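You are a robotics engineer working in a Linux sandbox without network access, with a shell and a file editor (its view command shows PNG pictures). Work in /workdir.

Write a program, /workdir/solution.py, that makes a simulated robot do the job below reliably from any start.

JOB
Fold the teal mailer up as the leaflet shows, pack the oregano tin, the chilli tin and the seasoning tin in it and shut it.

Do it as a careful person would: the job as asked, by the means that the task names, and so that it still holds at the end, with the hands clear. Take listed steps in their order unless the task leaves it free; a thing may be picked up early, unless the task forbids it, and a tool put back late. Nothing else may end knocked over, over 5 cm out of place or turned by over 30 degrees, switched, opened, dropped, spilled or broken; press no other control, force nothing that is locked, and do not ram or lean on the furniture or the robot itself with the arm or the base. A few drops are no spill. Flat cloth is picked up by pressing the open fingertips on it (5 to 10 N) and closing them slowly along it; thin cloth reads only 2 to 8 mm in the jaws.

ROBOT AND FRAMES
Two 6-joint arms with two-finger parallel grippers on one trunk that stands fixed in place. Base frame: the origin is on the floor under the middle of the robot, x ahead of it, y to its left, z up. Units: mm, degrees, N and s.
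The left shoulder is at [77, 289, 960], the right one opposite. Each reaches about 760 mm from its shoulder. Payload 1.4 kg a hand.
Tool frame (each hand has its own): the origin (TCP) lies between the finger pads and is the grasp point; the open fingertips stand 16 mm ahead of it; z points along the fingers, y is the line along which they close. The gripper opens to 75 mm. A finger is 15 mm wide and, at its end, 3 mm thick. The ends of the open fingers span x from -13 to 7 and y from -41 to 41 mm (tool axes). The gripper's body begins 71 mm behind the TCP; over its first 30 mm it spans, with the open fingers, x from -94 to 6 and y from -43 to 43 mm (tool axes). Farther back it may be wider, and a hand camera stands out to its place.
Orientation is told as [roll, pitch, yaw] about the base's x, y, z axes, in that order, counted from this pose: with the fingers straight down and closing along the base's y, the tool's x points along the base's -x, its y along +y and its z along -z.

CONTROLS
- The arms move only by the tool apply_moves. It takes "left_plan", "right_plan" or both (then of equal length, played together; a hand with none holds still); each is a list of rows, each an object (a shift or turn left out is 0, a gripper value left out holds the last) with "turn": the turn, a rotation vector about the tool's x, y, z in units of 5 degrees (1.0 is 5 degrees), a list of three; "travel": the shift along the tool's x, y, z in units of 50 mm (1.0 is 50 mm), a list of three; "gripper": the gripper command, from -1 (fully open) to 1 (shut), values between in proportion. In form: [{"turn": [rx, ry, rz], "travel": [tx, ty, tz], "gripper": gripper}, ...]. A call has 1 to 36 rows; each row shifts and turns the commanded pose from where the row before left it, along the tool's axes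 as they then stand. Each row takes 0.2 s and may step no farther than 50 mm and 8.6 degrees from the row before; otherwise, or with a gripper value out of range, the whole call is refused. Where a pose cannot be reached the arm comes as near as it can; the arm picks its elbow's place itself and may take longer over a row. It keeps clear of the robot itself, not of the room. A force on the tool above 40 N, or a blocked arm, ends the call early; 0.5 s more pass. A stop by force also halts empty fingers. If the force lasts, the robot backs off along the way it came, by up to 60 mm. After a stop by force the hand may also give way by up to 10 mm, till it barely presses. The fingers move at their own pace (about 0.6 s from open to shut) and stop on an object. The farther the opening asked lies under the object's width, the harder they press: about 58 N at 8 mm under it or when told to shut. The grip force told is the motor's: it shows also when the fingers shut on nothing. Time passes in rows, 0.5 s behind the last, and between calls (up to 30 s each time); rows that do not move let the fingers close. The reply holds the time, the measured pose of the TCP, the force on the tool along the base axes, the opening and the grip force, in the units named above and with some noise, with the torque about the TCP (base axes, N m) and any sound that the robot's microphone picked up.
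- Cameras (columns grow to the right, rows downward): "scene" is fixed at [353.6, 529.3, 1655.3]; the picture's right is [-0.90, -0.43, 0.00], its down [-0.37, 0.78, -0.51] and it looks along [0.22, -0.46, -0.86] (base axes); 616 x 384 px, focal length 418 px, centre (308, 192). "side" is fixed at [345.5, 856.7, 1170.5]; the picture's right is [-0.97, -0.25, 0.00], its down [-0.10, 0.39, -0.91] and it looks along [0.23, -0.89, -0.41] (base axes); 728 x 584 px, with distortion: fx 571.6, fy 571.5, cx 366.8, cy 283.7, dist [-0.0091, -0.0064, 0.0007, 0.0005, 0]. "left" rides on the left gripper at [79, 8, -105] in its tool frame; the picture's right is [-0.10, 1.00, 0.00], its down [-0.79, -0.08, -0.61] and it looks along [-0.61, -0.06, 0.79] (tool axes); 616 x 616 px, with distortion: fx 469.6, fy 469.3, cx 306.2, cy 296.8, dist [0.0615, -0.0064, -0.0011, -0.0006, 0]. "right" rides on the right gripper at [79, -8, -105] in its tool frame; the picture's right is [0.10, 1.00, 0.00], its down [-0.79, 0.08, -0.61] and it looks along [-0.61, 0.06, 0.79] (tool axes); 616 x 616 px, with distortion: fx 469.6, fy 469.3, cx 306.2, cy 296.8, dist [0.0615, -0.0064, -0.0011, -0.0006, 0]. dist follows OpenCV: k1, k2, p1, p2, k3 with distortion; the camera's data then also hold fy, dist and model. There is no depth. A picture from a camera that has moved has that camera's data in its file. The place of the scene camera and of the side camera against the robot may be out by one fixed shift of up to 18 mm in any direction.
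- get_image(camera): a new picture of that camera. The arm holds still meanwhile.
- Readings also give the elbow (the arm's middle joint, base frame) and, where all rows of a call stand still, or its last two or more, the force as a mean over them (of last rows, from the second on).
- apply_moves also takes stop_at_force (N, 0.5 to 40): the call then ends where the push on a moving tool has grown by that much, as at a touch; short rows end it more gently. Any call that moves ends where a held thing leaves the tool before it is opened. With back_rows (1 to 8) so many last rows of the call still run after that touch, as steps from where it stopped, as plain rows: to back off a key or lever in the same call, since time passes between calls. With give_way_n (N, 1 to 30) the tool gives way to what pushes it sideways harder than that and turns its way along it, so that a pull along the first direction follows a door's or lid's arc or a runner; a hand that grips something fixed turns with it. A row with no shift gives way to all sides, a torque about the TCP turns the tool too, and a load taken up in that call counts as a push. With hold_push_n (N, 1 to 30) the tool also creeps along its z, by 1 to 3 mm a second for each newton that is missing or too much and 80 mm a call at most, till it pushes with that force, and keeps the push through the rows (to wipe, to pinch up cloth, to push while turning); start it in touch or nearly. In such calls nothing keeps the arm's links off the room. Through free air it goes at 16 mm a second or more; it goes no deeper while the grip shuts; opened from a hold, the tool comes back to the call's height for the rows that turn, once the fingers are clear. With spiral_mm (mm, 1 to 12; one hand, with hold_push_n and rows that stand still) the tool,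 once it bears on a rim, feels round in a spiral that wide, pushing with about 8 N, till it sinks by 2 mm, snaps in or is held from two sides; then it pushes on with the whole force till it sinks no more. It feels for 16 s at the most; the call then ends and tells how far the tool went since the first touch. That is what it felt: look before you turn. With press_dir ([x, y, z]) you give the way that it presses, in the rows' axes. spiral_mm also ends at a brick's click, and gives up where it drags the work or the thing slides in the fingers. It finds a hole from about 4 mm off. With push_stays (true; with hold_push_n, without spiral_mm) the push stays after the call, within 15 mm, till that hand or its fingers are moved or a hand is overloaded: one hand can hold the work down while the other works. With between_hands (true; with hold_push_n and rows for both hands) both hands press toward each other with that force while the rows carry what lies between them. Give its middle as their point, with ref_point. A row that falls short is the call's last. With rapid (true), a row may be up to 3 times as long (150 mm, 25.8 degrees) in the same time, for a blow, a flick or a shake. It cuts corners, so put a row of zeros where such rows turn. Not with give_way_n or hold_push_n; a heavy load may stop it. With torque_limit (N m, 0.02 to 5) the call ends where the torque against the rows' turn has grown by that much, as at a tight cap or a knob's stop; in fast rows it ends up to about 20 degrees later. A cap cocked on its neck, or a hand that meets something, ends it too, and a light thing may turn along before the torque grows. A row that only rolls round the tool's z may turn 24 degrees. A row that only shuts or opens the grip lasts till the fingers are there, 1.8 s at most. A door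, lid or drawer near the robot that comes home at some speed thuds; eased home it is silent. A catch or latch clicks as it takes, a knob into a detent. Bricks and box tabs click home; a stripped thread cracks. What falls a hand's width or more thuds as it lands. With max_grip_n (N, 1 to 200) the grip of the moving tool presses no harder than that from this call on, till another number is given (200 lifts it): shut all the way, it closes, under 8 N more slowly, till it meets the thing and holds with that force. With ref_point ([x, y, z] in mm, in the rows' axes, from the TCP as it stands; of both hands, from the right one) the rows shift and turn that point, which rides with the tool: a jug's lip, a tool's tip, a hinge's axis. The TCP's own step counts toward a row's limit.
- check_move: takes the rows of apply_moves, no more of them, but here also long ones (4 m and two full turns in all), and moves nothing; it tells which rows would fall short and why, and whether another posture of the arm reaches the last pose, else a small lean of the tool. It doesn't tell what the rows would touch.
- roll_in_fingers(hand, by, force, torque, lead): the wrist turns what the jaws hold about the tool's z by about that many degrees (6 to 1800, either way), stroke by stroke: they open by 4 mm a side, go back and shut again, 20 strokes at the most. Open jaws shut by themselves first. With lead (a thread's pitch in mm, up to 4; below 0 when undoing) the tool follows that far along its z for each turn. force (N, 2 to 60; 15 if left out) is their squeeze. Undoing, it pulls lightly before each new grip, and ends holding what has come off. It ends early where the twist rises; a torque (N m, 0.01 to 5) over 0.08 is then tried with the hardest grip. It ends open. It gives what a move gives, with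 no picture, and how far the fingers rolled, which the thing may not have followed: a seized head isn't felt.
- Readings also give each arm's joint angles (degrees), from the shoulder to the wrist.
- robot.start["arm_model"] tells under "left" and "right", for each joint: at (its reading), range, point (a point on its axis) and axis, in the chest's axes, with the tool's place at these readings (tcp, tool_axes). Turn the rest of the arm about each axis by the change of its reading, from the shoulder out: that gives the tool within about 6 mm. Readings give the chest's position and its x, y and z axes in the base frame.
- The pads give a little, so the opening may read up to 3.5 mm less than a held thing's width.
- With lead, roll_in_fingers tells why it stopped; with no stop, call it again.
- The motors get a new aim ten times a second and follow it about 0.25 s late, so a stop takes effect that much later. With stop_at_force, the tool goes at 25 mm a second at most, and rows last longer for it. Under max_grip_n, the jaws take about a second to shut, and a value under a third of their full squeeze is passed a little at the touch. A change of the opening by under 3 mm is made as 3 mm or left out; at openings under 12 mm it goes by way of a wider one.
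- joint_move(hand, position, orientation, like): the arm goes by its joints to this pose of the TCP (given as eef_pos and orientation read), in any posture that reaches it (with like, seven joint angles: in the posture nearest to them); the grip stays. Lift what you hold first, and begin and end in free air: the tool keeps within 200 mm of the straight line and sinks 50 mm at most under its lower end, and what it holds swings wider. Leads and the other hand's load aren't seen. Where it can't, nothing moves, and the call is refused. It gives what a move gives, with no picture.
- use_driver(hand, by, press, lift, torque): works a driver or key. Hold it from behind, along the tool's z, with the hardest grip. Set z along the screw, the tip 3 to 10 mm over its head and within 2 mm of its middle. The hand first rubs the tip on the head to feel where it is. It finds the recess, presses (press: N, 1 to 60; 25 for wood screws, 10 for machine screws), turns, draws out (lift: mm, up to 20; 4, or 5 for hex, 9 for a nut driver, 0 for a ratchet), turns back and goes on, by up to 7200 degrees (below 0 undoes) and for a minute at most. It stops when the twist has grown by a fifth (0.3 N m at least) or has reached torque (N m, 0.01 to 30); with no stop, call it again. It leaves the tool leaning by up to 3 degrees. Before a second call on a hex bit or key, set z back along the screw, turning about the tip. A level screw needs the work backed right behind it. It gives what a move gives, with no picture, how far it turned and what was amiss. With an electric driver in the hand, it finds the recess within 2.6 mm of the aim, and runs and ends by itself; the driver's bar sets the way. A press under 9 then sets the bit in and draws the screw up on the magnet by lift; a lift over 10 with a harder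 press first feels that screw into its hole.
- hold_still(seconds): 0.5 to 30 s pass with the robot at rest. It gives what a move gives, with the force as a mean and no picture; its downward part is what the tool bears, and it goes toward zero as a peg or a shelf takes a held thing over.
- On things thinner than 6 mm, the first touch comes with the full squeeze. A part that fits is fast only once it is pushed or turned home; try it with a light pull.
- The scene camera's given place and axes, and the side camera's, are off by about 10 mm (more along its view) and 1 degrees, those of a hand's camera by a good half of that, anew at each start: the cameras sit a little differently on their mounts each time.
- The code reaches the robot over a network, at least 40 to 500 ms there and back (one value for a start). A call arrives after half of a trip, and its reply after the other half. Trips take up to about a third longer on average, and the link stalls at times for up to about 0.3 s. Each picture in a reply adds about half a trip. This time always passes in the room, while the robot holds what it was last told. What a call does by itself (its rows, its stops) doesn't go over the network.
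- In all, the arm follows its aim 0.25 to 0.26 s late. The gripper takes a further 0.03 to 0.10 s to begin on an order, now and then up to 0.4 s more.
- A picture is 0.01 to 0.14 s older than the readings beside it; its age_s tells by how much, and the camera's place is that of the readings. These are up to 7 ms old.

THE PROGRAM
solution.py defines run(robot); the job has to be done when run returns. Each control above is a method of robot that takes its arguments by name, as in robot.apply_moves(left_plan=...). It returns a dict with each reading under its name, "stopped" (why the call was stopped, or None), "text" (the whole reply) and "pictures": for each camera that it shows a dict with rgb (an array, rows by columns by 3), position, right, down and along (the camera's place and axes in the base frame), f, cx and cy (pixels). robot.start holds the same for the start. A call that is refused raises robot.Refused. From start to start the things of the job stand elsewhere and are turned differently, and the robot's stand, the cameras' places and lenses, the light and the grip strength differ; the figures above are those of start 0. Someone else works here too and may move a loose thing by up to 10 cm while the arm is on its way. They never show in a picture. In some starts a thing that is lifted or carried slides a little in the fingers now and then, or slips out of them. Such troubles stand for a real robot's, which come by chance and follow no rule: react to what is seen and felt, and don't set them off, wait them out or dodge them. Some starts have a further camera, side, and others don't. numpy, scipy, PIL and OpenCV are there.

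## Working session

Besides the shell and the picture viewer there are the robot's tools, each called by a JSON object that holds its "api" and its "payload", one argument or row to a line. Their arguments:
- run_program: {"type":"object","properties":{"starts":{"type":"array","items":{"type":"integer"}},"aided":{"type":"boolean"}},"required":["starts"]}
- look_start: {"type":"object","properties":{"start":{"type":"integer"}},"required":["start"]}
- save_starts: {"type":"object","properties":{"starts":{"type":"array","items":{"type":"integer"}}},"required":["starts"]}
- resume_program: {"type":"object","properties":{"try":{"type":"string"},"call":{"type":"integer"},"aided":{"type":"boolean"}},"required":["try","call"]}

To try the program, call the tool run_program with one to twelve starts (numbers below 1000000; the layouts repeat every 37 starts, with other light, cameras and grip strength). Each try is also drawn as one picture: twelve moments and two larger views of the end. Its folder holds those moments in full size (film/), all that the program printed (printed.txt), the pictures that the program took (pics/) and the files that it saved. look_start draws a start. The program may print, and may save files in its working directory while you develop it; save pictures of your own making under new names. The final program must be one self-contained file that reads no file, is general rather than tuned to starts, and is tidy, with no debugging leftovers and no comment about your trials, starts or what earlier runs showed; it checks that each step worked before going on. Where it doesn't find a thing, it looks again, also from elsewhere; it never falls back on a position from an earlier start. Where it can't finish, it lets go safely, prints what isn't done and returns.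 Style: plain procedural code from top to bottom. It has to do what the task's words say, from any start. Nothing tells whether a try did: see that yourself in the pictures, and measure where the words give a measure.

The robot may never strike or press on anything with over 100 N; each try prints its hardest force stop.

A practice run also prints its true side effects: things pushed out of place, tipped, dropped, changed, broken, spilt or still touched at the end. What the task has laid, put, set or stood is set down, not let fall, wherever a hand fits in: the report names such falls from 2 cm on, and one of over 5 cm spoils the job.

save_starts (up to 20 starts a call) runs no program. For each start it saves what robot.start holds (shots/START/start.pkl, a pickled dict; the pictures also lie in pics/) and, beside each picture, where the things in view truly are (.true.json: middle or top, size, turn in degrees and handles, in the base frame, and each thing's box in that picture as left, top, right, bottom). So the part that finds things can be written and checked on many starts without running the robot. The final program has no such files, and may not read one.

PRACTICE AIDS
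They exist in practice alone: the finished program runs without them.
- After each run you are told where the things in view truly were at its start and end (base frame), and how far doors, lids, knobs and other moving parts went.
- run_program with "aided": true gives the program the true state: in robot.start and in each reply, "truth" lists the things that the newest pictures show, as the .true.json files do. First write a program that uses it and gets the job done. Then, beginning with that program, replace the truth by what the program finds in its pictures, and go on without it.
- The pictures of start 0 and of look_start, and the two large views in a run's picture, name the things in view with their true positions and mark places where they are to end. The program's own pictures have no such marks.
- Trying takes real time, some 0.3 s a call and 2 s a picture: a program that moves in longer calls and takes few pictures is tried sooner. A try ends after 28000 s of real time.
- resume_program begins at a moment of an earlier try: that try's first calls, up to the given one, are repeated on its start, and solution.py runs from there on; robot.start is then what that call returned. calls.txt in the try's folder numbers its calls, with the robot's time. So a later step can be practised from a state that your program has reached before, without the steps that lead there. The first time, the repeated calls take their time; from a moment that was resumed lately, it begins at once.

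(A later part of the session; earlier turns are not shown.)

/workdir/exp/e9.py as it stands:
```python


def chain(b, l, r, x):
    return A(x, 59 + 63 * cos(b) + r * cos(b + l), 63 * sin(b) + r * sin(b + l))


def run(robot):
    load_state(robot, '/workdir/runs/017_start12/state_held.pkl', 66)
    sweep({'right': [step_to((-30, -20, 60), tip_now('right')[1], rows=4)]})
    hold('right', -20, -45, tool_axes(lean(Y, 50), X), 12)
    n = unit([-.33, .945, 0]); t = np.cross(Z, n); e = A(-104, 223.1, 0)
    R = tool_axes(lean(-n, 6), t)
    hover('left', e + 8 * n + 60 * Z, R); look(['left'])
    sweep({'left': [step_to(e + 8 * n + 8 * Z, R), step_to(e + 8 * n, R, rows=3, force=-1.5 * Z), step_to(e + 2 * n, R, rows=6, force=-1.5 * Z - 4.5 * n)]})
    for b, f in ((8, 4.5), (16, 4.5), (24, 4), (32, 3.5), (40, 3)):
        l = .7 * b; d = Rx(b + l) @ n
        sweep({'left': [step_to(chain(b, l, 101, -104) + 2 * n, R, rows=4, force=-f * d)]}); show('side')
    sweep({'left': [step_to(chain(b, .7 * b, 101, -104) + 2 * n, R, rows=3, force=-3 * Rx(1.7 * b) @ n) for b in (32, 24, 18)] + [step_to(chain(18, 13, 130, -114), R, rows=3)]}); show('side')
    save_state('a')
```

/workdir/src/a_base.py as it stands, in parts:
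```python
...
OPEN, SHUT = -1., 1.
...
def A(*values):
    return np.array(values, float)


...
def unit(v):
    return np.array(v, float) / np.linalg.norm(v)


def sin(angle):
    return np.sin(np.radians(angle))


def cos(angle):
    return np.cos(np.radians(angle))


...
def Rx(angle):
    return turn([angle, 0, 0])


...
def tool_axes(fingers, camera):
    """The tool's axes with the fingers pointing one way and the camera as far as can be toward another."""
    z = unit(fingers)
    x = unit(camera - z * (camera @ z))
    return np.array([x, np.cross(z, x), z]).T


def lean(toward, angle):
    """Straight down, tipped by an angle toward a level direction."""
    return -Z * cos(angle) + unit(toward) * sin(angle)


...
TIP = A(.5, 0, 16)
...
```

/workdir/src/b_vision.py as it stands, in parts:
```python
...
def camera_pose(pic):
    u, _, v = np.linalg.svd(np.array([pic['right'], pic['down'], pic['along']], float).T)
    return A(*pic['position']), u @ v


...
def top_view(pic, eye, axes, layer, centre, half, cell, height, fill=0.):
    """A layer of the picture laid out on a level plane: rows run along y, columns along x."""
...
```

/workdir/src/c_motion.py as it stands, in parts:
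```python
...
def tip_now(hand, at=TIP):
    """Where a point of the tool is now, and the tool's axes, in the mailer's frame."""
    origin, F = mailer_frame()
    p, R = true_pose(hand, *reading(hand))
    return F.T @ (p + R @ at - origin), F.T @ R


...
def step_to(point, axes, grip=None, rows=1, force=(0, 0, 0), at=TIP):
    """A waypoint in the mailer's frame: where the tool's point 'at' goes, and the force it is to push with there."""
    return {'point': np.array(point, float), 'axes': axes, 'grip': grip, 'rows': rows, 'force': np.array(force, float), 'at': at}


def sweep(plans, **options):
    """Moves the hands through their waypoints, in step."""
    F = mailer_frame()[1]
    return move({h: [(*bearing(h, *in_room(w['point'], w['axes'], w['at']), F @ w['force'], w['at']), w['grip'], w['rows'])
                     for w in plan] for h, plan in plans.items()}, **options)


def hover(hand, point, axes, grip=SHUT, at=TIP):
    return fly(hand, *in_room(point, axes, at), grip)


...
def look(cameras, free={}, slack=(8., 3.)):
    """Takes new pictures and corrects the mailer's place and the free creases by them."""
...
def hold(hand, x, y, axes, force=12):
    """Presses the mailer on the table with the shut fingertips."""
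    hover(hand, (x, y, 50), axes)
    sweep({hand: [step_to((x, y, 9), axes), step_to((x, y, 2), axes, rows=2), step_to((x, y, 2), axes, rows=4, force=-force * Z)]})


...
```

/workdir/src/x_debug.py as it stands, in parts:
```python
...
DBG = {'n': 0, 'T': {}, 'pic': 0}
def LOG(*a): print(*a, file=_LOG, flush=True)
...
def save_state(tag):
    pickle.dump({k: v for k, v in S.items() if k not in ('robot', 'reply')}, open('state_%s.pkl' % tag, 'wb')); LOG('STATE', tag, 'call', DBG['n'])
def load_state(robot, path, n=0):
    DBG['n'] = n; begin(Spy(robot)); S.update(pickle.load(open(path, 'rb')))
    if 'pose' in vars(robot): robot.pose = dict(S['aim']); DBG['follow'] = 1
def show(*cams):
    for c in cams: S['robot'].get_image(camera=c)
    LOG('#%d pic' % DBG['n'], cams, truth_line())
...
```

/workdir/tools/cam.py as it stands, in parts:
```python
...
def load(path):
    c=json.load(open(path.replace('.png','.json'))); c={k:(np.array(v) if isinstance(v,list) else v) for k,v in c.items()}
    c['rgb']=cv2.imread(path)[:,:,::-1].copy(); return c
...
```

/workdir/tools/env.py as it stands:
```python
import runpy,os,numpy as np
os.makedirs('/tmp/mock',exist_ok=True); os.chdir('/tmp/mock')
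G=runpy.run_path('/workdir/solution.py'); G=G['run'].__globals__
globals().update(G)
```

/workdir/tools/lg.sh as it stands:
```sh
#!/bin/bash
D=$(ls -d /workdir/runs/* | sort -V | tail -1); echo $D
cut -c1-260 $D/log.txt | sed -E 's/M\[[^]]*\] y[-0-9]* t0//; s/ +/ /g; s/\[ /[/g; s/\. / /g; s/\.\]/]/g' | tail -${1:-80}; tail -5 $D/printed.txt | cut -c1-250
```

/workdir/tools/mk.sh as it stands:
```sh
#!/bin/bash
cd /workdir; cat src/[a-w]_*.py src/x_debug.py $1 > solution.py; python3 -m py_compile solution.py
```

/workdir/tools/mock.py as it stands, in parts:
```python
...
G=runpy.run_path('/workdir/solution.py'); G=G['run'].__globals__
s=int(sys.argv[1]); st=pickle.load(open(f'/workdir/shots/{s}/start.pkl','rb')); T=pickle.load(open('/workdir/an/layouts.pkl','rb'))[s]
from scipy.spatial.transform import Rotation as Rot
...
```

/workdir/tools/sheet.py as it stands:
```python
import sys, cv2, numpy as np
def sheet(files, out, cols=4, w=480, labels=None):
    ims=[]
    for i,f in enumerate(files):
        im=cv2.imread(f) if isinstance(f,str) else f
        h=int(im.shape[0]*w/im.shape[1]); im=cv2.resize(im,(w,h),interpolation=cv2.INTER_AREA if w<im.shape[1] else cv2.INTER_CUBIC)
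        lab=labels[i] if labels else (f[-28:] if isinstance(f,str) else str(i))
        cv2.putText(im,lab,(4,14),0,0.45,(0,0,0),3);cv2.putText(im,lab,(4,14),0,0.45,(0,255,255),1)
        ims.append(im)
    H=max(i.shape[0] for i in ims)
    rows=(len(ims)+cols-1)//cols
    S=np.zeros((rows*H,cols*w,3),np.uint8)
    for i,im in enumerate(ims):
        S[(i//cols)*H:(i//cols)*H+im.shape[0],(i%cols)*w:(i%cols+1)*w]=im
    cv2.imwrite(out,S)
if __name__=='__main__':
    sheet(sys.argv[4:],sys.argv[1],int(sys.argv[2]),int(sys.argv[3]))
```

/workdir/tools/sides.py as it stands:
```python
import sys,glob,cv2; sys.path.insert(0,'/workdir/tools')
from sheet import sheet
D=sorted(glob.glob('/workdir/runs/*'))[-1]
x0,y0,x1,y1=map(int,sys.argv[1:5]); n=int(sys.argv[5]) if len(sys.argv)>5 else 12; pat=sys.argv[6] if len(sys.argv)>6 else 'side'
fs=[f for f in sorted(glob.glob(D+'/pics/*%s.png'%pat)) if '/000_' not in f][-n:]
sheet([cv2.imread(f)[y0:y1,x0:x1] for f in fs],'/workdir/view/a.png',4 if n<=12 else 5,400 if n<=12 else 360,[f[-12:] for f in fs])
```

{"api": "resume_program", "payload": {
  "try": "runs/017_start12",
  "call": 9,
  "aided": true
}}

```text
start 12: the program ran to its end; ended at 53 s after 20 calls; force stops 0; side effects: gift is still touched; picture: runs/018_start12/film.png
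truly, at the start (base frame, mm): teal mailer middle [379.0, 58.0, 741.0], turned -66.0 degrees; oregano tin middle [316.0, -319.0, 753.0], turned -66.0 degrees; teal mailer inside top [383.0, 60.0, 743.0], turned -66.0 degrees; chilli tin middle [390.0, -296.0, 753.0], turned -83.0 degrees; seasoning tin middle [465.0, -273.0, 753.0], turned -69.0 degrees; teal mailer front wall middle [297.0, 21.0, 741.0], turned to 0.0 degrees (shut 90.0, open 0.0); teal mailer left front ear middle [248.0, 132.0, 741.0], turned to -0.0 degrees (shut 90.0, open 0.0); teal mailer left outer wall middle [326.0, 177.0, 741.0], turned to -0.0 degrees (shut 90.0, open 0.0); teal mailer right front ear middle [348.0, -89.0, 741.0], turned to -0.0 degrees (shut 90.0, open 0.0); teal mailer left wall top middle [312.0, 209.0, 741.0], turned to 0.0 degrees (shut 90.0, open 0.0); narrow packing tray middle [390.0, -296.0, 745.0], turned -73.0 degrees; teal mailer right outer wall middle [433.0, -60.0, 741.0], turned to -0.0 degrees (shut 90.0, open 0.0); teal mailer back wall middle [462.0, 96.0, 741.0], turned to -0.0 degrees (shut 90.0, open 0.0); teal mailer left inner wall middle [297.0, 240.0, 741.0], turned to 0.0 degrees (shut 90.0, open 0.0); teal mailer left back ear middle [411.0, 206.0, 741.0], turned to 0.0 degrees (shut 90.0, open 0.0); teal mailer right wall top middle [447.0, -92.0, 741.0], turned to 0.0 degrees (shut 90.0, open 0.0)
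truly, at the end (base frame, mm): teal mailer middle [379.0, 58.0, 741.0], turned -66.0 degrees; oregano tin middle [316.0, -319.0, 753.0], turned -66.0 degrees; teal mailer inside top [383.0, 60.0, 743.0], turned -66.0 degrees; chilli tin middle [390.0, -296.0, 753.0], turned -83.0 degrees; seasoning tin middle [465.0, -273.0, 753.0], turned -69.0 degrees; teal mailer front wall middle [297.0, 21.0, 741.0], turned to 0.0 degrees (shut 90.0, open 0.0); teal mailer left front ear middle [248.0, 132.0, 741.0], turned to 0.0 degrees (shut 90.0, open 0.0); teal mailer left outer wall middle [326.0, 177.0, 741.0], turned to 0.0 degrees (shut 90.0, open 0.0); teal mailer back wall middle [462.0, 96.0, 741.0], turned to -0.0 degrees (shut 90.0, open 0.0); teal mailer left lid wing middle [498.0, 233.0, 741.0], turned to 0.0 degrees (shut 90.0, open 0.0); teal mailer right front ear middle [348.0, -89.0, 741.0], turned to -0.0 degrees (shut 90.0, open 0.0); teal mailer left wall top middle [311.0, 209.0, 741.0], turned to 0.0 degrees (shut 90.0, open 0.0); teal mailer right outer wall middle [433.0, -60.0, 741.0], turned to -0.0 degrees (shut 90.0, open 0.0); teal mailer left back ear middle [411.0, 206.0, 741.0], turned to 0.0 degrees (shut 90.0, open 0.0); teal mailer left inner wall middle [297.0, 240.0, 741.0], turned to 0.0 degrees (shut 90.0, open 0.0); teal mailer right wall top middle [447.0, -92.0, 741.0], turned to 0.0 degrees (shut 90.0, open 0.0)
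truly, parts that move: teal mailer front wall turns from 90 (shut) to 0 (open) degrees: 0 at the start, 0 to 0 on the way, 0 at the end; teal mailer left front ear turns from 90 (shut) to 0 (open) degrees: -0 at the start, -0 to -0 on the way, 0 at the end; teal mailer left outer wall turns from 90 (shut) to 0 (open) degrees: -0 at the start, -0 to -0 on the way, 0 at the end; teal mailer right front ear turns from 90 (shut) to 0 (open) degrees: -0 at the start, -0 to -0 on the way, -0 at the end; teal mailer left wall top turns from 90 (shut) to 0 (open) degrees: 0 at the start, 0 to 0 on the way, 0 at the end; teal mailer right outer wall turns from 90 (shut) to 0 (open) degrees: -0 at the start, -0 to -0 on the way, -0 at the end; teal mailer back wall turns from 90 (shut) to 0 (open) degrees: -0 at the start, -0 to -0 on the way, -0 at the end; teal mailer left inner wall turns from 90 (shut) to 0 (open) degrees: 0 at the start, 0 to 0 on the way, 0 at the end
```

```bash
cd /workdir && sed -n 55,70p runs/017_start12/calls.txt | cut -c1-100; head -3 runs/017_start12/calls.txt | cut -c1-200; tools/lg.sh
```

```text
55 112.0 s apply_moves
56 112.3 s get_image
57 116.3 s apply_moves
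58 119.7 s apply_moves
59 122.6 s apply_moves
60 128.1 s apply_moves
61 130.5 s apply_moves
62 133.8 s apply_moves
63 138.3 s apply_moves
64 138.6 s get_image
65 142.4 s apply_moves
66 144.9 s apply_moves
67 146.5 s apply_moves
68 146.8 s get_image
69 150.4 s apply_moves
70 152.1 s apply_moves
1 0.3 s get_image
2 0.8 s get_image
3 1.3 s get_image
/workdir/runs/018_start12
#67 t17 R[344.9 -367 275.9] F[-2 -0 -1] w0 | right hand out of reach, approached as far as the arm can: row 12 (row 12: joint 4 at its end (1 is at the shoulder); short by 5.0 mm and 2.0 degrees)
#68 t25 R[-23.4 -50.9 52.7] F[0 -0 4] w0 | 
#69 t26 R[-20.7 -44.8 48.5] F[-1 -3 2] w0 | 
#70 t28 R[-21.9 -45.9 -0.6] F[-0 0 2] w0 | right hand out of reach, approached as far as the arm can: row 6 (row 6: the arm would meet the robot's body; short by 8.0 mm and 1.0 degrees)
#71 t30 L[63.8 0.6 84.4] F[-10 0 0] w0 | 
#72 t34 L[-108.1 228.6 58.1] F[0 0 1] w0 | 
#73 look 0/96 moved [0 0 0] sd [8 8 3] | 
#74 t38 L[-103.5 220.7 -1.6] F[5 9 0] w0 | 
#75 t40 L[-106.3 198.8 22.3] F[-1 -1 -1] w0 | 
#76 pic ('side',) 
#77 t42 L[-104.9 192.2 52.7] F[5 6 -2] w0 | 
#78 pic ('side',) 
#79 t44 L[-101.6 180.6 79.7] F[2 4 -0] w0 | 
#80 pic ('side',) 
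#81 t46 L[-99.8 162.3 103.4] F[3 3 -1] w0 | 
#82 pic ('side',) 
#83 t48 L[-98.2 142.1 123.6] F[6 6 0] w0 | 
#84 pic ('side',) 
#85 t52 L[-111.8 228.6 83.4] F[-6 -8 -0] w0 | 
#86 pic ('side',) 
STATE a call 86
```

```bash
cd /workdir && sed -i "s/hold('right', -20, -45, tool_axes(lean(Y, 50), X), 12)/hold('right', -10, -45, tool_axes(lean(A(-.3, 1, 0), 45), X), 11)/" exp/e9.py && tools/mk.sh exp/e9.py && python3 tools/mock.py 12
```

```text
call 3 right margin (-11.9, 7, [56.0, 40.0, 137.0, -30.0, 84.0, -83.0], [298.0, 12.0, 712.0])
sim time 23.300000000000004 calls 18
```

{"api": "resume_program", "payload": {
  "try": "runs/017_start12",
  "call": 66,
  "aided": true
}}

```text
start 12: the program ran to its end; ended at 173 s after 18 calls; force stops 0; side effects: gift is still touched; picture: runs/019_start12/film.png
truly, at the start (base frame, mm): teal mailer middle [379.0, 58.0, 741.0], turned -66.0 degrees; oregano tin middle [316.0, -319.0, 753.0], turned -66.0 degrees; teal mailer inside top [383.0, 60.0, 743.0], turned -66.0 degrees; chilli tin middle [390.0, -296.0, 753.0], turned -83.0 degrees; seasoning tin middle [465.0, -273.0, 753.0], turned -69.0 degrees; teal mailer front wall middle [297.0, 21.0, 741.0], turned to 0.0 degrees (shut 90.0, open 0.0); teal mailer left front ear middle [248.0, 132.0, 741.0], turned to -0.0 degrees (shut 90.0, open 0.0); teal mailer left outer wall middle [326.0, 177.0, 741.0], turned to -0.0 degrees (shut 90.0, open 0.0); teal mailer right front ear middle [348.0, -89.0, 741.0], turned to -0.0 degrees (shut 90.0, open 0.0); teal mailer left wall top middle [312.0, 209.0, 741.0], turned to 0.0 degrees (shut 90.0, open 0.0); narrow packing tray middle [390.0, -296.0, 745.0], turned -73.0 degrees; teal mailer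 right outer wall middle [433.0, -60.0, 741.0], turned to -0.0 degrees (shut 90.0, open 0.0); teal mailer back wall middle [462.0, 96.0, 741.0], turned to -0.0 degrees (shut 90.0, open 0.0); teal mailer left inner wall middle [297.0, 240.0, 741.0], turned to 0.0 degrees (shut 90.0, open 0.0); teal mailer left back ear middle [411.0, 206.0, 741.0], turned to 0.0 degrees (shut 90.0, open 0.0); teal mailer right wall top middle [447.0, -92.0, 741.0], turned to 0.0 degrees (shut 90.0, open 0.0)
truly, at the end (base frame, mm): teal mailer middle [386.0, 83.0, 741.0], turned -44.0 degrees; oregano tin middle [316.0, -319.0, 753.0], turned -66.0 degrees; teal mailer inside top [389.0, 85.0, 743.0], turned -44.0 degrees; chilli tin middle [390.0, -296.0, 753.0], turned -83.0 degrees; seasoning tin middle [465.0, -273.0, 753.0], turned -69.0 degrees; teal mailer front wall middle [324.0, 17.0, 742.0], turned to 0.1 degrees (shut 90.0, open 0.0); teal mailer left lid wing middle [431.0, 289.0, 742.0], turned to 0.8 degrees (shut 90.0, open 0.0); teal mailer left front ear middle [237.0, 102.0, 742.0], turned to 0.0 degrees (shut 90.0, open 0.0); teal mailer right front ear middle [412.0, -66.0, 742.0], turned to 0.0 degrees (shut 90.0, open 0.0); teal mailer left outer wall middle [293.0, 173.0, 742.0], turned to 0.0 degrees (shut 90.0, open 0.0); teal mailer back wall middle [449.0, 148.0, 741.0], turned to -0.0 degrees (shut 90.0, open 0.0); teal mailer right outer wall middle [480.0, -7.0, 742.0], turned to 0.0 degrees (shut 90.0, open 0.0); teal mailer tuck flap middle [570.0, 274.0, 742.0], turned to -0.0 degrees (shut 90.0, open 0.0); teal mailer lid middle [511.0, 212.0, 742.0], turned to 0.1 degrees (shut 90.0, open 0.0); teal mailer left wall top middle [267.0, 197.0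, 742.0], turned to 0.1 degrees (shut 90.0, open 0.0); teal mailer left back ear middle [361.0, 231.0, 742.0], turned to 0.0 degrees (shut 90.0, open 0.0)
truly, parts that move: teal mailer front wall turns from 90 (shut) to 0 (open) degrees: 0 at the start, 0 to 0.1 on the way, 0.1 at the end; teal mailer left front ear turns from 90 (shut) to 0 (open) degrees: -0 at the start, -0 to -0 on the way, 0 at the end; teal mailer left outer wall turns from 90 (shut) to 0 (open) degrees: -0 at the start, -0 to -0 on the way, 0 at the end; teal mailer right front ear turns from 90 (shut) to 0 (open) degrees: -0 at the start, -0 to -0 on the way, 0 at the end; teal mailer left wall top turns from 90 (shut) to 0 (open) degrees: 0 at the start, 0 to 0.1 on the way, 0.1 at the end; teal mailer right outer wall turns from 90 (shut) to 0 (open) degrees: -0 at the start, -0 to -0 on the way, 0 at the end; teal mailer back wall turns from 90 (shut) to 0 (open) degrees: -0 at the start, -0 to -0 on the way, -0 at the end; teal mailer left inner wall turns from 90 (shut) to 0 (open) degrees: 0 at the start, 0 to 0 on the way, 0 at the end
```

```bash
cd /workdir && tools/lg.sh; python3 tools/sides.py 250 120 550 380 8
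```

```text
/workdir/runs/019_start12
#67 t147 R[-28.4 -21.8 55.5] F[0 -5 -1] w0 | 
#68 t150 R[-10.3 -46.1 46.9] F[-2 3 -1] w0 | 
#69 t152 R[-12.4 -51.8 -2.4] F[-1 3 8] w0 | 
#70 t154 L[-108 232.3 59.1] F[-6 -7 1] w0 | 
#71 look 84/91 moved [-0.8 -4.7 0.1] sd [1.7 1.1 0.3] | 
#72 t158 L[-105.6 221.2 -1.6] F[1 5 2] w0 | 
#73 t160 L[-106.3 216.8 24.7] F[-1 1 -1] w0 | 
#74 pic ('side',) 
#75 t162 L[-106.3 194.1 55 ] F[6 6 -3] w0 | 
#76 pic ('side',) 
#77 t164 L[-103.5 182.1 82.7] F[1 2 -1] w0 | 
#78 pic ('side',) 
#79 t166 L[-100.7 166.8 107.7] F[3 2 -0] w0 | 
#80 pic ('side',) 
#81 t168 L[-99.6 145.2 127.5] F[5 6 1] w0 | 
#82 pic ('side',) 
#83 t172 L[-111 229.5 88.5] F[2 3 -1] w0 | 
#84 pic ('side',) 
STATE a call 84
```

View /workdir/view/a.png

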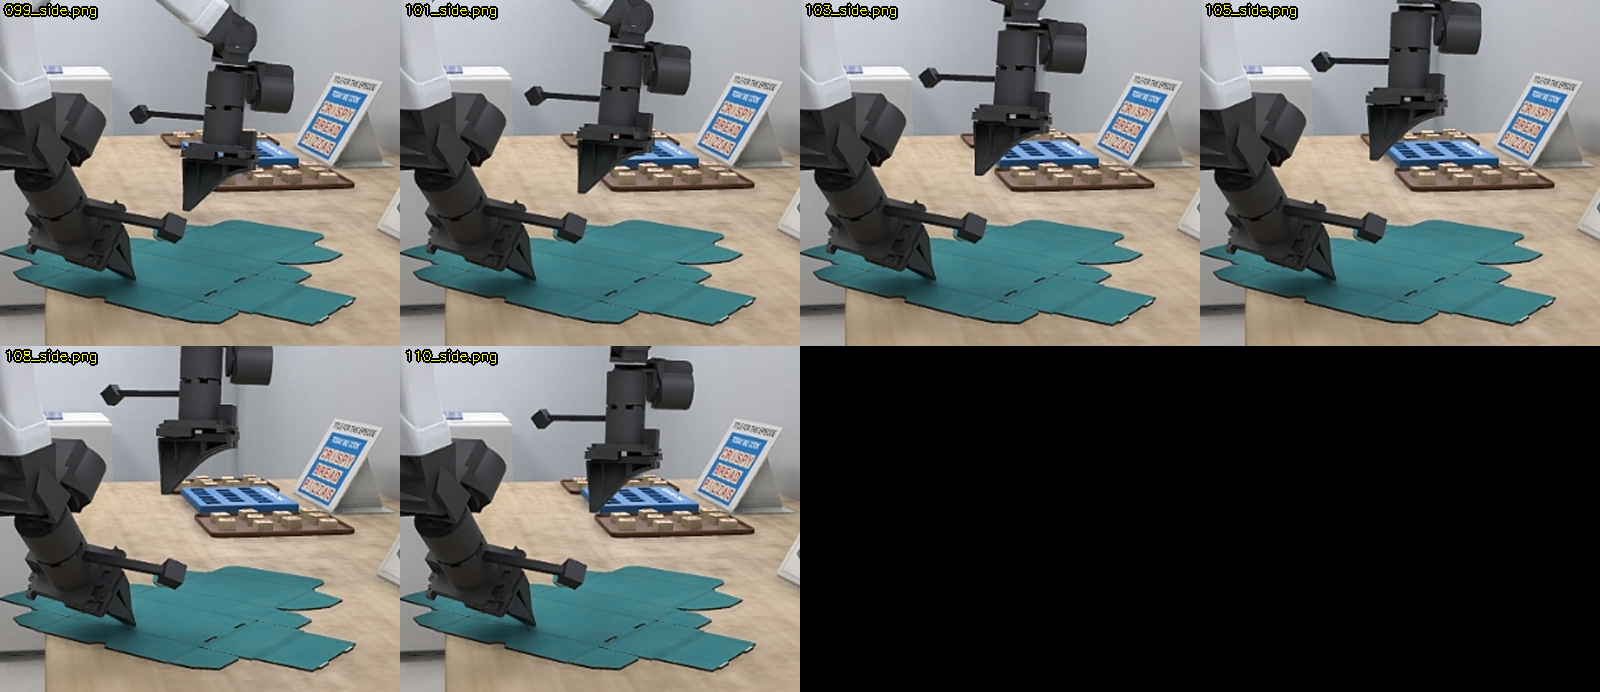

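```bash
cd /workdir && cat > exp/e9.py <<'E'


def chain(b, l, r, x):
    return A(x, 59 + 63 * cos(b) + r * cos(b + l), 63 * sin(b) + r * sin(b + l))


def run(robot):
    load_state(robot, '/workdir/runs/017_start12/state_held.pkl', 66)
    n = unit([-.33, .945, 0]); t = np.cross(Z, n); e = A(-104, 223.1, 0)
    for a, follow, f, grip in ((6, 0, 4.5, SHUT), (6, 1, 4.5, SHUT), (6, 1, 7, SHUT), (6, 1, 4.5, OPEN)):
        LOG('---', a, follow, f, grip)
        R = tool_axes(lean(-n, a), t)
        at = TIP if grip == SHUT else TIP + A(0, 38.5 * np.sign(R[:, 1] @ n), 0); DBG['at'] = at
        hover('left', e + 8 * n + 60 * Z, R, grip, at); look(['left'])
        sweep({'left': [step_to(e + 8 * n + 8 * Z, R, at=at), step_to(e + 8 * n, R, rows=3, force=-1.5 * Z, at=at), step_to(e + 2 * n, R, rows=6, force=-1.5 * Z - f * n, at=at)]})
        for b in (3, 5, 7, 9, 12, 16, 20, 26):
            l = .7 * b; T = Rx(b + l)
            sweep({'left': [step_to(chain(b, l, 101, -104) + 2 * T @ n, T @ R if follow else R, rows=3, force=-f * T @ n, at=at)]})
            if b > 4 and DBG['T']['back']['now'] < .5 * b: break
        sweep({'left': [step_to(chain(b, l, 101, -104) + 25 * n, R, rows=3, at=at)]}); DBG['at'] = TIP
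        R = tool_axes(-Z, -X)
        hover('left', (-60, 220, 110), R); sweep({'left': [step_to((-60, 220, 3), R, rows=6), step_to((-60, 220, 3), R, rows=2, force=-3 * Z)]}); sweep({'left': [step_to((-60, 220, 110), R)]})
E
tools/mk.sh exp/e9.py && sed -i "s/if b > 4 and DBG\['T'\]\['back'\]\['now'\]/if b > 4 and DBG['T'].get('back', {'now': 99})['now']/" exp/e9.py && tools/mk.sh exp/e9.py && python3 tools/mock.py 12
```

```text
sim time 76.99999999999999 calls 60
```

{"api": "resume_program", "payload": {
  "try": "runs/017_start12",
  "call": 66,
  "aided": true
}}

```text
start 12: the program ran to its end; ended at 235 s after 54 calls; force stops 0; side effects: gift is still touched; picture: runs/020_start12/film.png
truly, at the start (base frame, mm): teal mailer middle [379.0, 58.0, 741.0], turned -66.0 degrees; oregano tin middle [316.0, -319.0, 753.0], turned -66.0 degrees; teal mailer inside top [383.0, 60.0, 743.0], turned -66.0 degrees; chilli tin middle [390.0, -296.0, 753.0], turned -83.0 degrees; seasoning tin middle [465.0, -273.0, 753.0], turned -69.0 degrees; teal mailer front wall middle [297.0, 21.0, 741.0], turned to 0.0 degrees (shut 90.0, open 0.0); teal mailer left front ear middle [248.0, 132.0, 741.0], turned to -0.0 degrees (shut 90.0, open 0.0); teal mailer left outer wall middle [326.0, 177.0, 741.0], turned to -0.0 degrees (shut 90.0, open 0.0); teal mailer right front ear middle [348.0, -89.0, 741.0], turned to -0.0 degrees (shut 90.0, open 0.0); teal mailer left wall top middle [312.0, 209.0, 741.0], turned to 0.0 degrees (shut 90.0, open 0.0); narrow packing tray middle [390.0, -296.0, 745.0], turned -73.0 degrees; teal mailer right outer wall middle [433.0, -60.0, 741.0], turned to -0.0 degrees (shut 90.0, open 0.0); teal mailer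 back wall middle [462.0, 96.0, 741.0], turned to -0.0 degrees (shut 90.0, open 0.0); teal mailer left inner wall middle [297.0, 240.0, 741.0], turned to 0.0 degrees (shut 90.0, open 0.0); teal mailer left back ear middle [411.0, 206.0, 741.0], turned to 0.0 degrees (shut 90.0, open 0.0); teal mailer right wall top middle [447.0, -92.0, 741.0], turned to 0.0 degrees (shut 90.0, open 0.0)
truly, at the end (base frame, mm): teal mailer middle [390.0, 86.0, 741.0], turned -44.0 degrees; oregano tin middle [316.0, -319.0, 753.0], turned -66.0 degrees; teal mailer inside top [392.0, 89.0, 743.0], turned -44.0 degrees; chilli tin middle [390.0, -296.0, 753.0], turned -83.0 degrees; seasoning tin middle [465.0, -273.0, 753.0], turned -69.0 degrees; teal mailer front wall middle [327.0, 22.0, 742.0], turned to 0.1 degrees (shut 90.0, open 0.0); teal mailer left outer wall middle [296.0, 177.0, 742.0], turned to 0.0 degrees (shut 90.0, open 0.0); teal mailer left front ear middle [240.0, 107.0, 742.0], turned to 0.0 degrees (shut 90.0, open 0.0); teal mailer back wall middle [453.0, 151.0, 744.0], turned to 4.6 degrees (shut 90.0, open 0.0); teal mailer left lid wing middle [436.0, 292.0, 749.0], turned to 1.0 degrees (shut 90.0, open 0.0); teal mailer tuck flap middle [574.0, 276.0, 753.0], turned to 1.0 degrees (shut 90.0, open 0.0); teal mailer lid middle [514.0, 215.0, 749.0], turned to -2.3 degrees (shut 90.0, open 0.0); teal mailer left wall top middle [271.0, 201.0, 742.0], turned to 0.1 degrees (shut 90.0, open 0.0); teal mailer left back ear middle [365.0, 235.0, 744.0], turned to -0.0 degrees (shut 90.0, open 0.0); teal mailer right front ear middle [414.0, -62.0, 742.0], turned to 0.0 degrees (shut 90.0, open 0.0); teal mailer right outer wall middle [483.0, -4.0, 742.0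], turned to 0.0 degrees (shut 90.0, open 0.0)
truly, parts that move: teal mailer front wall turns from 90 (shut) to 0 (open) degrees: 0 at the start, 0 to 0.1 on the way, 0.1 at the end; teal mailer left front ear turns from 90 (shut) to 0 (open) degrees: -0 at the start, -0 to -0 on the way, 0 at the end; teal mailer left outer wall turns from 90 (shut) to 0 (open) degrees: -0 at the start, -0 to -0 on the way, 0 at the end; teal mailer right front ear turns from 90 (shut) to 0 (open) degrees: -0 at the start, -0 to -0 on the way, 0 at the end; teal mailer left wall top turns from 90 (shut) to 0 (open) degrees: 0 at the start, 0 to 0.1 on the way, 0.1 at the end; teal mailer right outer wall turns from 90 (shut) to 0 (open) degrees: -0 at the start, -0 to -0 on the way, 0 at the end; teal mailer back wall turns from 90 (shut) to 0 (open) degrees: -0 at the start, -0 to 26.8 on the way, 4.6 at the end; teal mailer left inner wall turns from 90 (shut) to 0 (open) degrees: 0 at the start, 0 to 0 on the way, 0 at the end
```

```bash
cd /workdir && tools/lg.sh
```

```text
/workdir/runs/020_start12
--- 6 0 4.5 1.0
#67 t146 L[-106.8 232.3 60.5] F[-7 -9 -0] w0 | 
#68 look 88/97 moved [-0.9 0.4 -0.2] sd [1.7 1.1 0.3] | 
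#69 t150 L[-105.5 221.5 -1.8] F[-3 2 2] w0 | 
#70 t152 L[-105.5 221.2 5.5] F[-1 3 -1] w0 | back=2 
#71 t153 L[-105.7 220.9 13.2] F[-1 4 -2] w0 | back=3 lid=2 
#72 t155 L[-105.6 219.8 20.5] F[-1 4 -1] w0 | back=5 lid=4 
#73 t156 L[-105 203.2 29.7] F[2 2 -1] w0 | 
#74 t158 L[-110.9 240.6 36.8] F[-6 -9 0] w0 | 
#75 t159 L[-60.1 215.9 105.6] F[-5 -4 -2] w0 | 
#76 t162 L[-59.1 218.7 0.5] F[1 0 3] w0 | 
#77 t164 L[-57.7 220.7 107.4] F[6 5 0] w0 | 
--- 6 1 4.5 1.0
#78 t165 L[-106.1 229.6 61.3] F[6 7 -2] w0 | 
#79 look 93/98 moved [0.7 0.6 0.1] sd [1.7 1.1 0.3] | 
#80 t169 L[-104 221.9 -1.6] F[1 6 3] w0 | 
#81 t170 L[-104.5 221.9 6.4] F[6 9 -3] w0 | back=2 
#82 t172 L[-104.3 221.4 15 ] F[2 7 -2] w0 | back=4 lid=3 
#83 t173 L[-104.4 220.3 22.3] F[1 4 -1] w0 | back=6 lid=4 
#84 t175 L[-103.9 219.4 29.5] F[1 7 -0] w0 | back=7 lid=6 
#85 t176 L[-103.8 216.7 42.9] F[4 7 -2] w0 | back=10 lid=8 
#86 t178 L[-104.8 192.6 51 ] F[3 2 -1] w0 | 
#87 t179 L[-110.9 233.7 62.2] F[-6 -8 0] w0 | 
#88 t181 L[-60.2 219 105.8] F[-8 -7 -2] w0 | 
#89 t183 L[-60.8 218.2 0.7] F[1 1 2] w0 | 
#90 t185 L[-58.3 218.1 102.6] F[-6 -4 -2] w0 | 
--- 6 1 7 1.0
#91 t186 L[-105.6 233.1 61.2] F[2 3 1] w0 | 
#92 look 83/97 moved [-0.5 -0.2 -0.1] sd [1.7 1.1 0.3] | 
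#93 t190 L[-104.5 220.3 -1.7] F[1 9 1] w0 | 
#94 t192 L[-104.7 220.6 5.2] F[0 7 -1] w0 | 
#95 t193 L[-105 219.9 13.5] F[-1 7 -1] w0 | back=3 lid=3 
#96 t195 L[-105.1 219 20.2] F[-5 3 1] w0 | back=5 lid=4 
#97 t196 L[-105 217.9 30.2] F[2 8 -2] w0 | back=7 lid=6 
#98 t198 L[-104.9 215.1 41.1] F[0 6 -0] w0 | back=10 lid=9 
#99 t199 L[-104 210.5 56.5] F[2 6 -1] w0 | back=13 lid=12 wL=2 
#100 t200 L[-103.9 203.6 72 ] F[0 7 1] w0 | back=18 lid=14 wL=2 
#101 t202 L[-104.1 169.9 77 ] F[-3 -1 -0] w0 | back=4 
#102 t204 L[-111.5 211.5 97.6] F[-3 -4 -1] w0 | back=4 
#103 t206 L[-59.6 221 108.9] F[-9 -8 -2] w0 | back=4 
#104 t208 L[-58.8 220.2 0.8] F[3 2 4] w0 | lid=-2 
#105 t210 L[-59.8 222 105.8] F[8 6 -0] w0 | back=2 lid=-2 
--- 6 1 4.5 -1.0
#106 t211 L[-104.6 231.7 60.3] F[7 7 -1] w75 | back=2 lid=-2 
#107 look 91/100 moved [0.3 0.6 0.3] sd [1.6 1.2 0.3] | back=2 lid=-2
#108 t215 L[-104.4 219.9 -2 ] F[-3 1 3] w75 | back=2 lid=-2 
#109 t217 L[-104 220.2 7.2] F[3 6 -1] w75 | back=4 
#110 t218 L[-104.1 219.6 13.6] F[3 6 -3] w75 | back=6 
#111 t220 L[-104.5 218.9 21.8] F[-1 3 0] w75 | back=7 
#112 t221 L[-103.7 218.2 29.6] F[2 4 -0] w75 | back=9 lid=2 
#113 t223 L[-103.3 215.5 41.4] F[1 6 -1] w75 | back=12 lid=5 
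#114 t224 L[-103.5 210.7 57.2] F[4 7 -2] w75 | back=16 lid=7 
#115 t226 L[-103.6 203.6 72.7] F[5 8 -2] w75 | back=20 lid=10 wL=2 
#116 t227 L[-103.9 191 93.2] F[-3 3 1] w75 | back=27 lid=13 wL=3 
#117 t229 L[-113.4 211.3 98.3] F[-0 -2 -1] w75 | back=6 
#118 t231 L[-58.4 221.8 111 ] F[4 2 0] w0 | back=6 
#119 t233 L[-57.9 220.2 0.9] F[-5 -5 3] w0 | back=2 lid=-3 
#120 t235 L[-61.1 219.4 103.4] F[4 4 -1] w0 | back=5 lid=-2 
```

```bash
cd /workdir
cat > exp/e9.py <<'E'


def chain(b, l, r, x, off=0.):
    return A(x, 59 + 63 * cos(b) + r * cos(b + l) + off * sin(b + l), 63 * sin(b) + r * sin(b + l) - off * cos(b + l))


def run(robot):
    load_state(robot, '/workdir/runs/017_start12/state_held.pkl', 66)
    sweep({'right': [step_to((-30, -20, 60), tip_now('right')[1], rows=4)]})
    hold('right', -10, -22, tool_axes(lean(A(-.3, 1, 0), 45), X), 11)
    n = unit([-.33, .945, 0]); t = np.cross(Z, n); e = A(-104, 223.1, 0)
    R = tool_axes(lean(-n, 6), t); f = 5
    at = TIP + A(0, 38.5 * np.sign(R[:, 1] @ n), 0); DBG['at'] = at
    hover('left', e + 8 * n + 60 * Z, R, OPEN, at); look(['left'])
    sweep({'left': [step_to(e + 8 * n + 8 * Z, R, at=at), step_to(e + 8 * n, R, rows=3, force=-1.5 * Z, at=at), step_to(e + 2 * n, R, rows=6, force=-1.5 * Z - f * n, at=at)]})
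    way = lambda b: step_to(chain(b, .65 * b, 101, -104) + 2 * Rx(1.65 * b) @ n, Rx(min(1.65 * b, 42)) @ R, rows=2, force=-f * Rx(1.65 * b) @ n, at=at)
    sweep({'left': [way(b) for b in (4, 8, 12, 16, 20, 25)]})
    sweep({'left': [way(b) for b in (30, 35)]}); show('side')
    sweep({'left': [step_to(chain(35, 23, 130, -114), Rx(42) @ R, rows=3, at=at), step_to((-130, 260, 150), R, at=at)]}); show('side'); DBG['at'] = TIP
    R = tool_axes(lean(-Y, 42), X)
    hover('left', (-100, 260, 40), R); show('left', 'side'); save_state('a')
    sweep({'left': [step_to((-100, 235, 14), R), step_to((-99, 200, 10), R, rows=3)]}); show('side')
    for b in (25, 40, 52):
        sweep({'left': [step_to(chain(b, .65 * b, 80, -99, 4), R, rows=5)]})
    show('side')
    for b, l, r, x in ((60, 30, 50, -85), (70, 20, 15, -70), (85, 0, -8, -65)):
        sweep({'left': [step_to(chain(b, l, r, x, 4), R, rows=4)]})
    show('side'); save_state('b')
    for b, a in ((110, 35), (135, 20), (155, 5), (170, 0), (180, 0)):
        sweep({'left': [step_to(chain(b, 0, -12, -65, 4), tool_axes(lean(-Y, a), X), rows=5, force=2 * A(0, -sin(b), cos(b)))]}); show('side')
    sweep({'left': [step_to(chain(b, 0, -12, -65, 4), tool_axes(lean(-Y, a), X), rows=3) for b, a in ((155, 5), (130, 20), (105, 35), (85, 42))] + [step_to((-130, 150, 70), R)]}); show('side')
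    save_state('c')
E
tools/mk.sh exp/e9.py && python3 tools/mock.py 12
```

```text
call 3 right margin (-18.3, 7, [56.0, 43.0, 131.0, -27.0, 84.0, -83.0], [313.0, 28.0, 708.0])
call 12 left margin (-26.3, 23, [-19.0, 88.0, 14.0, 114.0, 71.0, 111.0], [503.0, 356.0, 791.0])
call 15 left margin (-24.7, 0, [-18.0, 90.0, 14.0, 113.0, 71.0, 111.0], [495.0, 347.0, 778.0])
call 17 left margin (-3.5, 4, [-14.0, 58.0, 65.0, 92.0, 68.0, 115.0], [448.0, 296.0, 828.0])
call 18 left margin (-3.0, 0, [-14.0, 56.0, 68.0, 91.0, 68.0, 115.0], [443.0, 290.0, 836.0])
call 19 left margin (-1.9, 4, [-8.0, 40.0, 86.0, 87.0, 65.0, 120.0], [399.0, 243.0, 881.0])
call 21 left margin (-4.5, 3, [-5.0, 41.0, 89.0, 81.0, 63.0, 122.0], [400.0, 223.0, 857.0])
call 22 left margin (-6.9, 3, [-3.0, 45.0, 90.0, 75.0, 62.0, 125.0], [404.0, 205.0, 827.0])
call 23 left margin (-9.1, 3, [-0.0, 46.0, 95.0, 70.0, 60.0, 127.0], [396.0, 189.0, 807.0])
call 25 left margin (-16.3, 4, [5.0, 38.0, 106.0, 59.0, 62.0, 134.0], [371.0, 168.0, 804.0])
call 27 left margin (-29.2, 4, [14.0, 27.0, 120.0, 43.0, 71.0, 147.0], [355.0, 151.0, 795.0])
call 29 left margin (-40.8, 4, [24.0, 22.0, 130.0, 30.0, 84.0, 159.0], [344.0, 139.0, 781.0])
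call 31 left margin (-45.0, 4, [28.0, 22.0, 133.0, 24.0, 89.0, 163.0], [340.0, 135.0, 769.0])
call 33 left margin (-45.3, 3, [28.0, 24.0, 133.0, 22.0, 89.0, 163.0], [340.0, 134.0, 762.0])
call 35 left margin (-43.8, 0, [26.0, 23.0, 132.0, 24.0, 87.0, 162.0], [344.0, 135.0, 769.0])
sim time 46.99999999999999 calls 36
```

```bash
cd /workdir && cat > tools/tops.py <<'E'
exec(open('/workdir/tools/env.py').read())
import pickle,cv2,sys
T=pickle.load(open('/workdir/an/layouts.pkl','rb'))
names=set()
tiles=[]
for s in map(int,sys.argv[1:]):
    st=pickle.load(open(f'/workdir/shots/{s}/start.pkl','rb')); names|=set(T[s])
    pic=st['pictures']['scene']; eye,ax=camera_pose(pic)
    cell=4.
    im=np.dstack([top_view(pic,eye,ax,pic['rgb'][...,c],(500,80),560,cell,740) for c in (2,1,0)]).astype(np.uint8)
    im=np.ascontiguousarray(im.transpose(1,0,2)[::-1,::-1])  # up=+x, left=+y
    P=lambda x,y:(int((80+560-y)/cell),int((500+560-x)/cell))
    for x in (200,400,600,800): cv2.line(im,P(x,640),P(x,-480),(255,255,255),1)
    for y in (0,400): cv2.line(im,P(0,y),P(1000,y),(255,255,255),1)
    cv2.putText(im,str(s),(3,50),0,.6,(0,0,255),2)
    tiles.append(im[30:250])
while len(tiles)%6: tiles.append(tiles[0]*0)
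cv2.imwrite('/workdir/view/a.png',np.vstack([np.hstack(tiles[i:i+6]) for i in range(0,len(tiles),6)]))
print([n for n in names if 'mailer' not in n])
E
python3 tools/tops.py $(seq 0 36)
```

```text
['narrow packing tray', 'chilli tin', 'oregano tin', 'seasoning tin']
```

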